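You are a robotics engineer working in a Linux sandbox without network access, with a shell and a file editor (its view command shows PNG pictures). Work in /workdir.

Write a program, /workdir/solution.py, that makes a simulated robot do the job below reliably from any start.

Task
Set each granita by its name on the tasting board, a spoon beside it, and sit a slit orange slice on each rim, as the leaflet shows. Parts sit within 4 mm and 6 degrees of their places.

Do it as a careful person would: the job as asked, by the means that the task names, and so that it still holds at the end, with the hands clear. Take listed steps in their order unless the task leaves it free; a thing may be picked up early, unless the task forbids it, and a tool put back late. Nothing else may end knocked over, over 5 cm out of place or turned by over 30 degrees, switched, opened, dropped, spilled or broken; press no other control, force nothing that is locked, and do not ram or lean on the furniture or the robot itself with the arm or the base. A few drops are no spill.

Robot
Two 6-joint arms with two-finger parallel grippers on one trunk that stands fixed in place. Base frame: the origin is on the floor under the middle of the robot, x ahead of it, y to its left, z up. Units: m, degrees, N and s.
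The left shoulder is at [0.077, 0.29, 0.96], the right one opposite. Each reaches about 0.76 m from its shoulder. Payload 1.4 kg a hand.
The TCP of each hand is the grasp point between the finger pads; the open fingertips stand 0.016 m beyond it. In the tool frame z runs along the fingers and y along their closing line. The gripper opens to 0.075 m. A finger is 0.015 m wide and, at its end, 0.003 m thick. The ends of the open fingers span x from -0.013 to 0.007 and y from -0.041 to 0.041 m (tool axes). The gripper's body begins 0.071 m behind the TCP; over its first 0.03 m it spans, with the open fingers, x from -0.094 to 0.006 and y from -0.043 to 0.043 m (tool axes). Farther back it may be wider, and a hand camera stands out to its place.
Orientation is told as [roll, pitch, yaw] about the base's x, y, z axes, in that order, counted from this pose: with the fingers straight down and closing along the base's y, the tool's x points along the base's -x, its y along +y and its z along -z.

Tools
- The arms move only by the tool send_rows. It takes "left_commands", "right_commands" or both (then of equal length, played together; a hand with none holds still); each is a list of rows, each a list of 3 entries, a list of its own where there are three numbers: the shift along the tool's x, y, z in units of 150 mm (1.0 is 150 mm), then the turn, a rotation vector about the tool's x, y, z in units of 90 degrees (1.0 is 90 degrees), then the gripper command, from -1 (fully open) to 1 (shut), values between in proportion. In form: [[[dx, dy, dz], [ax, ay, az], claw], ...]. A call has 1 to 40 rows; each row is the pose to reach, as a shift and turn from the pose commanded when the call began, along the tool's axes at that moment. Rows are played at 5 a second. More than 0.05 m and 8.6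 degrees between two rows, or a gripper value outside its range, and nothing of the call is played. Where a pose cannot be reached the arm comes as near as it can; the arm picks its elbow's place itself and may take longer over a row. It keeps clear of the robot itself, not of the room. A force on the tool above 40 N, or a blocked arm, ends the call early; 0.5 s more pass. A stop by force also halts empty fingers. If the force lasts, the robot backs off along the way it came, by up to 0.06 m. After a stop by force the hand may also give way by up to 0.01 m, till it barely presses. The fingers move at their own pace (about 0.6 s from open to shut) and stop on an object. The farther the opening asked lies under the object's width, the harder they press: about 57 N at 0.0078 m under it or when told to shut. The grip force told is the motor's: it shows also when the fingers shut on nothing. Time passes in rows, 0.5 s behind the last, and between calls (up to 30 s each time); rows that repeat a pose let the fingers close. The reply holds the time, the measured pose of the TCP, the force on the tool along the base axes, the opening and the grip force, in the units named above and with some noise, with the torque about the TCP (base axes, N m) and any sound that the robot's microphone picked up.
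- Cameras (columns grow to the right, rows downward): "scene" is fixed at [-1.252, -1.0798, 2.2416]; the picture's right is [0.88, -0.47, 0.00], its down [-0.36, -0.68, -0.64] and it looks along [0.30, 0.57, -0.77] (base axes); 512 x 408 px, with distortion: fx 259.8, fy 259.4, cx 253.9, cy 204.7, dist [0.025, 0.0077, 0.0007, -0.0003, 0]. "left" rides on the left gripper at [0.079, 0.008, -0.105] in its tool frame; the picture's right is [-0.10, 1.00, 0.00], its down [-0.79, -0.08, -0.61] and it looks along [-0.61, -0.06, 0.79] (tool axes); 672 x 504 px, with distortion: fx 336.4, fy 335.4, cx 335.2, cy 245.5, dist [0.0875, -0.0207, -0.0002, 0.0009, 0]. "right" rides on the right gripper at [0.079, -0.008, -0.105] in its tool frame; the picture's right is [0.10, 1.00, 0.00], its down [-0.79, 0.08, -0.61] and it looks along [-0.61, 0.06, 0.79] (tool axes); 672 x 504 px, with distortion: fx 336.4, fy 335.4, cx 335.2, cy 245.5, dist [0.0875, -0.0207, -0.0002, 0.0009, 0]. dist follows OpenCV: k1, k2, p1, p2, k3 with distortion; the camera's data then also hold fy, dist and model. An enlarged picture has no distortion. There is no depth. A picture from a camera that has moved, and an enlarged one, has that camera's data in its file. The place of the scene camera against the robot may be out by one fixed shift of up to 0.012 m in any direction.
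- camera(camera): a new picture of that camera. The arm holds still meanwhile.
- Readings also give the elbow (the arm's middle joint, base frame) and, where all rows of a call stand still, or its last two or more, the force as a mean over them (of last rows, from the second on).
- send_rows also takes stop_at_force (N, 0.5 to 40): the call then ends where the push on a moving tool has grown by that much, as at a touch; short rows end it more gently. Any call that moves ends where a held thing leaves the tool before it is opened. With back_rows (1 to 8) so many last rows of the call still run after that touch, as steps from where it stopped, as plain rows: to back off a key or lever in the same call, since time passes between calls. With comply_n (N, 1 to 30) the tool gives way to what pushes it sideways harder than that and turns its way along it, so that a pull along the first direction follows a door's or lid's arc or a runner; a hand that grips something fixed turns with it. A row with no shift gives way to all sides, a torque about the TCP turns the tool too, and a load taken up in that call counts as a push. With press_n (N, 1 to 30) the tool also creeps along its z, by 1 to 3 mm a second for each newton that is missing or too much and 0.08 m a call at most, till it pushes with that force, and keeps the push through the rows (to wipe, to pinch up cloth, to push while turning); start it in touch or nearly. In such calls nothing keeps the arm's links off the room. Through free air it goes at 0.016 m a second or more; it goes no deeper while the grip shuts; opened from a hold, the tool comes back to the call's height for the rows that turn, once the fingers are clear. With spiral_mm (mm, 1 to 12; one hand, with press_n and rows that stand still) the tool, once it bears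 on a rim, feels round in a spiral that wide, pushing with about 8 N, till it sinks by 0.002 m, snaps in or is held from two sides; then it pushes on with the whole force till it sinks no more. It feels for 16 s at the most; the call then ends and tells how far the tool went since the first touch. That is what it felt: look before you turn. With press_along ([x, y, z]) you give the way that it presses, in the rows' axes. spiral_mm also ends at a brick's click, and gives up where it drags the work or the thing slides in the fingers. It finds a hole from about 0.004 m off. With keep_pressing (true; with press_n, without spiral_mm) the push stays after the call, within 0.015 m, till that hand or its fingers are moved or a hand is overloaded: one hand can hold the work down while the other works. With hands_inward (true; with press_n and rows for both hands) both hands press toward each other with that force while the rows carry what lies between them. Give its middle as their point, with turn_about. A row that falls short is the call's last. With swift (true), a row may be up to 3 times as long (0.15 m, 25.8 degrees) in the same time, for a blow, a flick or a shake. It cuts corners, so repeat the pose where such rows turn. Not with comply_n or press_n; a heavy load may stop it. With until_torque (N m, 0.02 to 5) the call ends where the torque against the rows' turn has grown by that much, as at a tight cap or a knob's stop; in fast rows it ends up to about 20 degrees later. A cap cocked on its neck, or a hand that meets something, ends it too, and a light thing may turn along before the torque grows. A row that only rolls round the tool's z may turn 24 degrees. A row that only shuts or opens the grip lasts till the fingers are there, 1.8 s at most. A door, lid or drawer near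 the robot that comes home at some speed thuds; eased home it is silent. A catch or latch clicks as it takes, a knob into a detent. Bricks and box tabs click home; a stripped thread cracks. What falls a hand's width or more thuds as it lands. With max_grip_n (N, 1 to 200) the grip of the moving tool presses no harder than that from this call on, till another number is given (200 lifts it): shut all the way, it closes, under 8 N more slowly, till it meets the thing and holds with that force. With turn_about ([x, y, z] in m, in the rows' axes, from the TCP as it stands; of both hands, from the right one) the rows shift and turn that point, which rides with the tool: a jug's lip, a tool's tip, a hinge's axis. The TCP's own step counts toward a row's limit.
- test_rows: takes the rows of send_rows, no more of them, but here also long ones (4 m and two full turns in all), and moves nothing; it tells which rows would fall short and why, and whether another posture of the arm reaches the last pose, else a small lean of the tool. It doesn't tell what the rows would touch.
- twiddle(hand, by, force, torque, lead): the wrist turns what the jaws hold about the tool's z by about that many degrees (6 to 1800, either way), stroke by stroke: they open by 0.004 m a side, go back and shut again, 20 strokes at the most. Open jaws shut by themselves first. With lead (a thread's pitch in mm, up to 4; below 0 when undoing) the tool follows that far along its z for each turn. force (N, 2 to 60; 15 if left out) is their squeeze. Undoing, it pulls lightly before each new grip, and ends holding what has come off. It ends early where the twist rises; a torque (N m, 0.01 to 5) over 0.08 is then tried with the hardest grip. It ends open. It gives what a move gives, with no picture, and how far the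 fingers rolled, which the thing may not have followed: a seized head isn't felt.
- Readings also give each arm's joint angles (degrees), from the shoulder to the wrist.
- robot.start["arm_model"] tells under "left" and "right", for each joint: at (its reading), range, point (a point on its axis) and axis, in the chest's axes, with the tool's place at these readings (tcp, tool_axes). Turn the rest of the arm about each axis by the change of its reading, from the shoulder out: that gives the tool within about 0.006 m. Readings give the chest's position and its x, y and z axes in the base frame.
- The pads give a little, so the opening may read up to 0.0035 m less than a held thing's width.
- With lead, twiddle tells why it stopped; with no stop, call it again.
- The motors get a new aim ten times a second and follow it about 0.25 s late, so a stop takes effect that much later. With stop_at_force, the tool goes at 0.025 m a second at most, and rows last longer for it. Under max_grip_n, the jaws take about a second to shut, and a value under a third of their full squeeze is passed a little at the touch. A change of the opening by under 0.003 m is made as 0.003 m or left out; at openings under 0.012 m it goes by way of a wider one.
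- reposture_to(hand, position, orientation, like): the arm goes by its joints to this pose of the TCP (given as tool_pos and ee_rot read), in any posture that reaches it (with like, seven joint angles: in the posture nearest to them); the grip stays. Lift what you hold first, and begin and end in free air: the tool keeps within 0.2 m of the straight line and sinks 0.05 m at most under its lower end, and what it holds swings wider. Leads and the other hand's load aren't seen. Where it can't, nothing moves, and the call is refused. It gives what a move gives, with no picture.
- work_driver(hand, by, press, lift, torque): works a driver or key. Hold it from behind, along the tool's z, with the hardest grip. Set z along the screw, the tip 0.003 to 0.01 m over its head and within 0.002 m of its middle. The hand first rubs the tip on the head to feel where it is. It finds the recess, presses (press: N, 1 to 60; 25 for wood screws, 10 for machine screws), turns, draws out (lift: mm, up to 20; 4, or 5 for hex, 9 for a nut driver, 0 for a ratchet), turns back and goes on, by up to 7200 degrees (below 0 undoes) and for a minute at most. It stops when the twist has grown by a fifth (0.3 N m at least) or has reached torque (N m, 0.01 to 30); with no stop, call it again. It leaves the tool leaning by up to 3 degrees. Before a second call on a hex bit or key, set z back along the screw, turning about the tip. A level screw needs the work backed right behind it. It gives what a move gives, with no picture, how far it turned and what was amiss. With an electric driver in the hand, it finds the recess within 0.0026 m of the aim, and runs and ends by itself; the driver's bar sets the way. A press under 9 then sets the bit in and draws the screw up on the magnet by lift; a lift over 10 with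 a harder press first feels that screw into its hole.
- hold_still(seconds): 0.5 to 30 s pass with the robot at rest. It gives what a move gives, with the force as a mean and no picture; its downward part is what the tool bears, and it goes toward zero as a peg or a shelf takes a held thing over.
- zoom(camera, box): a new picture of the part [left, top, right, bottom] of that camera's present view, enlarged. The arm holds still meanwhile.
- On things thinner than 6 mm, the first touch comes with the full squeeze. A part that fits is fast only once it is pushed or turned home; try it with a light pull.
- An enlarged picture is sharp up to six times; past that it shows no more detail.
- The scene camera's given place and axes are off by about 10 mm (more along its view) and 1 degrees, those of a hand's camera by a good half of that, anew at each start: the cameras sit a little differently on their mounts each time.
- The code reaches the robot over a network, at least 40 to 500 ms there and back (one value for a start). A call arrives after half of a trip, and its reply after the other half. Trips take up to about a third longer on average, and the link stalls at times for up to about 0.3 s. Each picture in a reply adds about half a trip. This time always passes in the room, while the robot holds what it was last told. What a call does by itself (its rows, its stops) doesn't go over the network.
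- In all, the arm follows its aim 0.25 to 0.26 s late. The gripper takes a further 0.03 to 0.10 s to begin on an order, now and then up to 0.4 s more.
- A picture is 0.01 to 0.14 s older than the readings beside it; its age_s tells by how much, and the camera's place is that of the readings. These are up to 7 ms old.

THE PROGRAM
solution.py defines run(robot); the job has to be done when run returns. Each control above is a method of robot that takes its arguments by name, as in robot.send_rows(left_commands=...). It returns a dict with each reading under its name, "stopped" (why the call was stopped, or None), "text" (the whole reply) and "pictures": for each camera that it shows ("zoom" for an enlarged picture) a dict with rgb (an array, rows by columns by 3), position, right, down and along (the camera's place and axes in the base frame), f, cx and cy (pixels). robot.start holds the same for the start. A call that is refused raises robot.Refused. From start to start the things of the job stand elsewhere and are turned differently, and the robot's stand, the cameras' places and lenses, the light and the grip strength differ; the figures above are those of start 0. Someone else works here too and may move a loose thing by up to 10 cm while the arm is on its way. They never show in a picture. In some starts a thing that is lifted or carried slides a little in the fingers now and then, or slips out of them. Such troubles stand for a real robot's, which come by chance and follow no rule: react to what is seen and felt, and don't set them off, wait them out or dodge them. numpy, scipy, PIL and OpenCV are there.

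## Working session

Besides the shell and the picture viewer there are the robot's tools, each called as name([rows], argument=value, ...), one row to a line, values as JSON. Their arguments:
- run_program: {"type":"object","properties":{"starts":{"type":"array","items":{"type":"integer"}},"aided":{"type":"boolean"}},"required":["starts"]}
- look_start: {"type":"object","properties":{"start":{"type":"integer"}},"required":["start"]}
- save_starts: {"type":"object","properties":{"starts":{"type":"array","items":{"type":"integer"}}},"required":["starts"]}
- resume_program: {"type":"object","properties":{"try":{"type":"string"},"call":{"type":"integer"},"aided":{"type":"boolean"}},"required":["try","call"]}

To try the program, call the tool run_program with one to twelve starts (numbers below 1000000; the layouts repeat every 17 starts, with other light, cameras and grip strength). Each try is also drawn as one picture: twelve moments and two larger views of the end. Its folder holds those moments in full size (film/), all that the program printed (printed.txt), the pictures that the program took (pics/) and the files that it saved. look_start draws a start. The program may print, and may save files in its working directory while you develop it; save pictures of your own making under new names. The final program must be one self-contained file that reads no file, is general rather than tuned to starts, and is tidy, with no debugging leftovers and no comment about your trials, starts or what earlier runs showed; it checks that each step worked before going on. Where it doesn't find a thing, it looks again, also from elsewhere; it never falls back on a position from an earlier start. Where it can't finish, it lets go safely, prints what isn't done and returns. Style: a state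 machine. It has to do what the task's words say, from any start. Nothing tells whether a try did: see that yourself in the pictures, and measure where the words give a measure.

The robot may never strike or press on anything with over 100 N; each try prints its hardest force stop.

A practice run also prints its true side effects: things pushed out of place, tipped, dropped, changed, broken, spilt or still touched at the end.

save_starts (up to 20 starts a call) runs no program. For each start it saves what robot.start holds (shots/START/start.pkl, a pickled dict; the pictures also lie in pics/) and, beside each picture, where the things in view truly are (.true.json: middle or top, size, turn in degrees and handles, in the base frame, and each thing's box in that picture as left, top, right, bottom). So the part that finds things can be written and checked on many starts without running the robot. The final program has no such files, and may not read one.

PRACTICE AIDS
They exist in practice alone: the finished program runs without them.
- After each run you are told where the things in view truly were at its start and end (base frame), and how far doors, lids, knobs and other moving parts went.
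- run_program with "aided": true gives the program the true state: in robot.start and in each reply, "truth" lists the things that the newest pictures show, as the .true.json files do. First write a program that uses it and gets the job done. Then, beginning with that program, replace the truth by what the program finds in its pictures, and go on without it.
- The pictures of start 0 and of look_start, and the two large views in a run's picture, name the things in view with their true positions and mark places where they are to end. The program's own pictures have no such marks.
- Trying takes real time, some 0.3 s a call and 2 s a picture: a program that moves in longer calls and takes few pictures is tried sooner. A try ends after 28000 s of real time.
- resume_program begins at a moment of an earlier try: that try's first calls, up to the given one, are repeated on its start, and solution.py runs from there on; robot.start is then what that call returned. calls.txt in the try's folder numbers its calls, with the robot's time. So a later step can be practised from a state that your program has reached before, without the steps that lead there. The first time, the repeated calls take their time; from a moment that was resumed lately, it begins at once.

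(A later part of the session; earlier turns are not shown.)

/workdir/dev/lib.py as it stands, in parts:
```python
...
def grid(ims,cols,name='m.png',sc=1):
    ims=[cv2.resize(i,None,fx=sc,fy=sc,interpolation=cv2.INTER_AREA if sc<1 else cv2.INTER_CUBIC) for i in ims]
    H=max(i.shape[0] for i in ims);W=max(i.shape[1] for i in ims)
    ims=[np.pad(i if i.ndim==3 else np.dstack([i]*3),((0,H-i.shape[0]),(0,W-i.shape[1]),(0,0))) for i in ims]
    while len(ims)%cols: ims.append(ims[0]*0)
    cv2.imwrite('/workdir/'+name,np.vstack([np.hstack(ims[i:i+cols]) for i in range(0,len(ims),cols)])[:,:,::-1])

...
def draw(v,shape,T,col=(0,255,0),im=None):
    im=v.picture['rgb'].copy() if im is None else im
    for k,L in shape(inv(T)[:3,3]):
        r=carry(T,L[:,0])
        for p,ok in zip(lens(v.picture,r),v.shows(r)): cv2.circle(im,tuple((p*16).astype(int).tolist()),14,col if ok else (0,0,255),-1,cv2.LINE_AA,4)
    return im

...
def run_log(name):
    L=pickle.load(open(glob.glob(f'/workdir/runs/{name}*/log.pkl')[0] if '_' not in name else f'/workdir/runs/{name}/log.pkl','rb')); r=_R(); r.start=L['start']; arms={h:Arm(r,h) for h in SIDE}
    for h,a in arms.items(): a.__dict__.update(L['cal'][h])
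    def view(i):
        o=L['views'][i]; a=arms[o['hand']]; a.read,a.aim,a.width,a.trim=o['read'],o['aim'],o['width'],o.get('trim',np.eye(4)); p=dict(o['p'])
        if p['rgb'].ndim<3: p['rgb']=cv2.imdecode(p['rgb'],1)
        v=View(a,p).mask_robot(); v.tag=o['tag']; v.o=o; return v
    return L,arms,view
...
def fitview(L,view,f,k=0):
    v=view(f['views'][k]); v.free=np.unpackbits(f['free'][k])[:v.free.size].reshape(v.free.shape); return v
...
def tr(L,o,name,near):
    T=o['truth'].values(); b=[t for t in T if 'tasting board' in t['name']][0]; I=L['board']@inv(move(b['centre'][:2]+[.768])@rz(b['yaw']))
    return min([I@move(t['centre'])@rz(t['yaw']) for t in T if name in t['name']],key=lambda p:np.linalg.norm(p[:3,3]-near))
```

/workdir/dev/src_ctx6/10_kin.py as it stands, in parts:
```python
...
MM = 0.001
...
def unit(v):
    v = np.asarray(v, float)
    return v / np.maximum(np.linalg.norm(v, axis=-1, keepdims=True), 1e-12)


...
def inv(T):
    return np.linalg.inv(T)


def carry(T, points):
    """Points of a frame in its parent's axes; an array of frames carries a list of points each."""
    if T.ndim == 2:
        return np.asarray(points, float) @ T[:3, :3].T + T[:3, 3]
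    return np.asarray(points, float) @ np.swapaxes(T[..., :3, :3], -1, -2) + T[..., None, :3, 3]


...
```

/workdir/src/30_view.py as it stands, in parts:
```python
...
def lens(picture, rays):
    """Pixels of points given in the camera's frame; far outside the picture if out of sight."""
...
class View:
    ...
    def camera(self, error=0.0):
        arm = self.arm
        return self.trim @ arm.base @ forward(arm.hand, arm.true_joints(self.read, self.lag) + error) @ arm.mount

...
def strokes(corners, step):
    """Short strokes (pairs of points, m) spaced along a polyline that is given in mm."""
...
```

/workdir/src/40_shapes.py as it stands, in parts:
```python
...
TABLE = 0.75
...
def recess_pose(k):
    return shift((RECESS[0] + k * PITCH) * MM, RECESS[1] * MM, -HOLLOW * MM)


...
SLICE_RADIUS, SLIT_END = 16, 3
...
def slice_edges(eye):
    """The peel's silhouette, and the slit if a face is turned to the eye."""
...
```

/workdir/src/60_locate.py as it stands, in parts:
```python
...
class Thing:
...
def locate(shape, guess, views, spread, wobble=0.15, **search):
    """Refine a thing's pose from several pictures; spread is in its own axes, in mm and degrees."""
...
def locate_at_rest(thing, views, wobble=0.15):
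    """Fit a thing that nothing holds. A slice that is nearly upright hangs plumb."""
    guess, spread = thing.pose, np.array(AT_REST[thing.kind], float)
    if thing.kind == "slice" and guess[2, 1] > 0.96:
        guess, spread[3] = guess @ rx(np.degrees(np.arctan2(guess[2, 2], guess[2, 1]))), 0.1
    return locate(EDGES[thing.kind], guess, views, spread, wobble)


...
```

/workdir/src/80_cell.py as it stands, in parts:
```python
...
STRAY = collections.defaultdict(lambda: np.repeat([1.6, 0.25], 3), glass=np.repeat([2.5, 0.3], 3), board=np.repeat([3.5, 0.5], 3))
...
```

```bash
cd /workdir && cat > dev/ck.py <<'E'
exec(open('/workdir/dev/lib.py').read())
np.set_printoptions(precision=1)
A=[];Bn=[];Gs=[]
for d in sorted(glob.glob(f'/workdir/runs/017_*')):
    L,arms,view=run_log(os.path.basename(d)); B=L['board']; V=L['views']; e0=[];e1=[]
    for f in L['fits']:
        if f['who']=='inspect' and f['kind']=='slice' and V[f['views'][0]]['tag'].startswith('check') and f['pose'][2,3]>.83 and f['match']>.42:
            G=min([B@recess_pose(k) for k in range(4)],key=lambda G:np.linalg.norm((G-f['pose'])[:2,3]))
            o=V[f['views'][-1]]; tg=tr(L,o,'granita',G[:3,3]); ts=tr(L,o,'slit',f['pose'][:3,3])
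            t=carry(inv(G),ts[:3,3])-carry(inv(G),tg[:3,3])+[0,0,.053]; Gs.append(carry(inv(G),tg[:3,3])/MM)
            vs=[]
            for k in range(len(f['views'])):
                v=fitview(L,view,f,k); P,fit=locate(glass_edges,G,[v],STRAY['glass']); v.trim=G@inv(P)@v.trim; vs.append(v); Bn.append((fit.match,fit.seen))
            P,fit=locate_at_rest(Thing('slice',f['guess']),vs)
            e0.append((carry(inv(G),f['pose'][:3,3])-t)/MM); e1.append((carry(inv(G),P[:3,3])-t)/MM)
    if e0: print(d[-2:],len(e0),'old',np.mean(e0,0),np.std(e0,0),'new',np.mean(e1,0),np.std(e1,0),np.abs(e1).max(0)); A+=e1
print(np.mean(A,0),np.std(A,0),np.percentile(Bn,[0,5,50],axis=0).round(2).tolist(),np.mean(Gs,0),np.std(Gs,0))
E
python3 dev/ck.py
```

```text
51 8 old [-0.  -0.6  0.5] [0.9 0.7 0.3] new [ 0.1 -0.1  0.4] [0.3 0.3 0.3] [0.5 0.7 0.7]
53 16 old [-1.1 -0.4  0.6] [0.7 1.1 0.7] new [-0.1 -0.2 -0.2] [0.3 0.3 0.3] [0.8 0.6 0.8]
54 11 old [-0.3 -1.   0.6] [0.6 1.2 0.6] new [ 0.  -0.6 -0.3] [0.3 0.5 0.3] [0.7 1.4 0.9]
55 10 old [-0.3  0.   0.3] [1.1 1.2 0.3] new [-0.2 -0.4 -0.2] [0.5 0.4 0.6] [1.2 1.  1.3]
56 15 old [-0.1 -0.6  1.1] [1.1 0.7 1.2] new [-0.  -0.4  0.1] [0.4 0.5 0.4] [0.9 1.6 0.8]
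57 8 old [-0.7 -0.6  2.2] [1.1 1.1 1.3] new [-0.1 -0.6 -0.2] [0.3 0.8 0.3] [0.6 2.6 0.6]
58 13 old [-0.7 -0.2  1.5] [1.  0.9 1.2] new [-0.2 -0.2 -0.3] [0.5 0.3 0.3] [1.  0.8 0.9]
59 12 old [-1.2 -0.1  0.3] [1.  1.1 0.3] new [-0.6 -0.1  0. ] [0.4 0.5 0.3] [1.5 0.8 0.6]
60 6 old [-1.2 -0.   2.4] [1.2 0.9 0.7] new [-0.3 -0.3 -0.3] [0.5 0.7 0.2] [0.9 1.1 0.6]
62 13 old [-0.5 -0.2  0.7] [1.2 0.8 0.6] new [-0.2 -0.1 -0.1] [0.6 0.3 0.4] [1.1 0.7 0.8]
[-0.1 -0.3 -0.1] [0.5 0.5 0.4] [[0.55, 0.32], [0.6, 0.36], [0.68, 0.43]] [-0.3 -0.2 53. ] [0.9 1.1 0. ]
```

```bash
cd /workdir && cp -r src dev/src_ctx7 && grep -h "was stopped" runs/017_*/printed.txt | sort | uniq -c | cut -c1-420; cat > dev/pk.py <<'E'
exec(open('/workdir/dev/lib.py').read())
np.set_printoptions(precision=1)
def hanging_edges(eye):
    return slice_edges(eye)+[("edge",np.vstack([strokes([(0,SLIT_END,s*4),(0,SLIT_END,s*14)],0.4) for s in (1,-1)]))]
ims=[];R=[]
for d in sorted(glob.glob(f'/workdir/runs/017_*')):
    L,arms,view=run_log(os.path.basename(d)); B=L['board']; V=L['views']
    for f in L['fits']:
        if f['who']=='reach_for' and f['kind']=='slice' and f['guess'][2,3]<.8:
            v=fitview(L,view,f); G=f['guess'].copy(); dz=(G[2,3]-TABLE-.031)/MM; G[2,3]=TABLE+.031
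            P,fit=locate(hanging_edges,G,[v],STRAY['slice']); P0,f0=locate(slice_edges,G,[v],STRAY['slice'])
            el=np.degrees(np.arcsin(unit(v.camera()[:3,3]-G[:3,3])[2]))
            print(d[-2:],v.arm.hand[0],'el%3.0f dz%.1f'%(el,dz),f0.x[:3],'%.2f'%f0.match,fit.x[:3],'%.2f'%fit.match)
            im=draw(v,hanging_edges,inv(v.camera())@P); c=lens(v.picture,carry(inv(v.camera()),P[:3,3])).astype(int); im=np.pad(im,((150,150),(150,150),(0,0)))
            ims.append(np.ascontiguousarray(im[c[1]+30:c[1]+270,c[0]+70:c[0]+230][::-1,::-1]))
grid(ims[::2][:24],8)
E
python3 dev/pk.py | sed 's/  */ /g' | paste - - | cut -c1-170
```

```text
      1 Setback: the left arm was stopped: stopped in row 4 (left hand): the arm was blocked; the commanded pose is now the measured one
      1 Setback: the left arm was stopped: stopped in row 7 (left hand): the held thing left the tool; the commanded pose is now the measured one
      1 Setback: the right arm was stopped: stopped in row 10 (right hand): the arm was blocked; the commanded pose is now the measured one
      2 Setback: the right arm was stopped: stopped in row 4 (right hand): the arm was blocked; the commanded pose is now the measured one
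      1 Setback: the right arm was stopped: stopped in row 7 (right hand): the held thing left the tool; the commanded pose is now the measured one
51 l el 14 dz-0.9 [-0.2 -1.3 0.4] 0.60 [-0.3 -0.1 0.6] 0.80	51 r el 22 dz0.8 [ 0.9 0.8 -0.4] 0.57 [ 0.6 0.5 -0.3] 0.78
51 l el 10 dz-1.3 [-0.1 -1.9 1. ] 0.60 [-0.5 -0.9 1.1] 0.78	51 l el 7 dz-0.7 [ 0.1 -2.4 1. ] 0.63 [-0.2 -1. 1.1] 0.78
53 l el 16 dz-0.1 [-0.5 -1.3 0.7] 0.66 [-0.6 -1.1 0.6] 0.82	53 l el 16 dz-0.7 [-1.1 -1.6 1. ] 0.63 [-1.1 -1.6 1. ] 0.82
53 l el 9 dz0.9 [-0.2 -1.9 1.4] 0.64 [-0.4 -1.2 1.3] 0.79	53 r el 16 dz0.7 [ 0.9 1.2 -0. ] 0.58 [-0. -0.5 0. ] 0.80
54 l el 10 dz0.1 [ 0.2 -2. 1.4] 0.60 [0.8 0.8 1.5] 0.80	54 l el 7 dz-0.1 [ 0.5 -1.5 -0.5] 0.63 [ 0.8 1.2 -0.3] 0.83
54 r el 9 dz0.6 [0.7 0.3 1.4] 0.59 [ 0. -0.7 1.5] 0.78	54 r el 8 dz0.6 [0.9 0.6 1.7] 0.62 [ 0.5 -0.9 1.7] 0.78
55 l el 7 dz-1.9 [ 0.2 -1.4 0.1] 0.55 [ 0.6 -0.8 0.2] 0.76	55 l el 6 dz-2.1 [ 0.5 -1.2 -0.6] 0.64 [ 0.7 -0.6 -0.5] 0.81
55 l el 11 dz-0.6 [-0. -1.8 -1. ] 0.60 [ 0. -1.3 -0.9] 0.78	55 l el 11 dz-1.1 [ 0.6 -1. -1.3] 0.63 [ 0.8 -0.3 -1.3] 0.80
56 l el 8 dz0.0 [ 0.3 -2. -0.9] 0.66 [ 0.5 1. -0.6] 0.68	56 l el 8 dz0.1 [ 0.6 -2.6 -1.7] 0.62 [ 0.8 -0.2 -1.3] 0.64
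56 r el 10 dz0.6 [0.7 0.6 0.5] 0.58 [ 0.3 -0.3 0.6] 0.70	56 r el 16 dz0.7 [0.6 2. 0.2] 0.57 [0.4 0.2 0.3] 0.77
57 l el 5 dz-1.2 [ 0.2 -3.8 -0.5] 0.56 [ 0.5 -1.8 -0.3] 0.75	57 l el 6 dz-1.0 [ 0.1 -3.4 2.2] 0.53 [ 0.3 -1.4 2.4] 0.71
58 l el 14 dz0.9 [-0.1 -3.1 0.9] 0.73 [-0.2 -1.4 0.9] 0.83	58 l el 22 dz1.9 [-0.3 -1.2 1.6] 0.64 [-0.3 -1.7 1.5] 0.84
58 r el 25 dz3.0 [1.1 1.8 0.7] 0.64 [0.6 1.2 0.7] 0.81	59 l el 6 dz-0.2 [ 0.2 -0.9 -0.1] 0.48 [ 0.9 -2.8 -0.3] 0.71
59 l el 6 dz-1.8 [ 0.2 -3.3 -0.4] 0.52 [ 0.6 -0.1 0.4] 0.59	59 l el 6 dz0.3 [ 0.5 -3.1 -0.9] 0.60 [ 0.3 0.5 -0.5] 0.60
59 r el 14 dz0.2 [0.2 1.9 0.7] 0.53 [-0.1 -0.5 0.7] 0.70	60 l el 23 dz-1.0 [ 0.1 -0.8 -0.2] 0.59 [-0.3 -0.1 -0.3] 0.79
60 l el 22 dz-0.9 [-0.9 -2. -1.4] 0.55 [-0.9 -2. -1.4] 0.78	60 l el 17 dz-14.8 [-0.5 -1.4 -1.6] 0.27 [ 0.9 4. -1.5] 0.32
60 l el 14 dz-2.1 [ 0.3 -3. -0.5] 0.59 [ 0.2 -1.9 -0.5] 0.76	61 l el 5 dz-2.1 [ 0.2 -0.6 -0.5] 0.63 [ 0. 0.1 -0.5] 0.82
62 l el 7 dz0.6 [ 0.4 -1.7 -0. ] 0.67 [ 0.7 -0.8 0.1] 0.81	62 l el 11 dz0.6 [ 0.5 -1. -0. ] 0.62 [ 0.8 -0.3 0.1] 0.77
62 l el 6 dz0.6 [ 0.5 -1.8 -0.3] 0.67 [ 0.7 -0.8 -0.3] 0.81	62 r el 15 dz-2.4 [ 0.5 0.4 -2.2] 0.59 [ 0.7 -0.3 -2.2] 0.80
```

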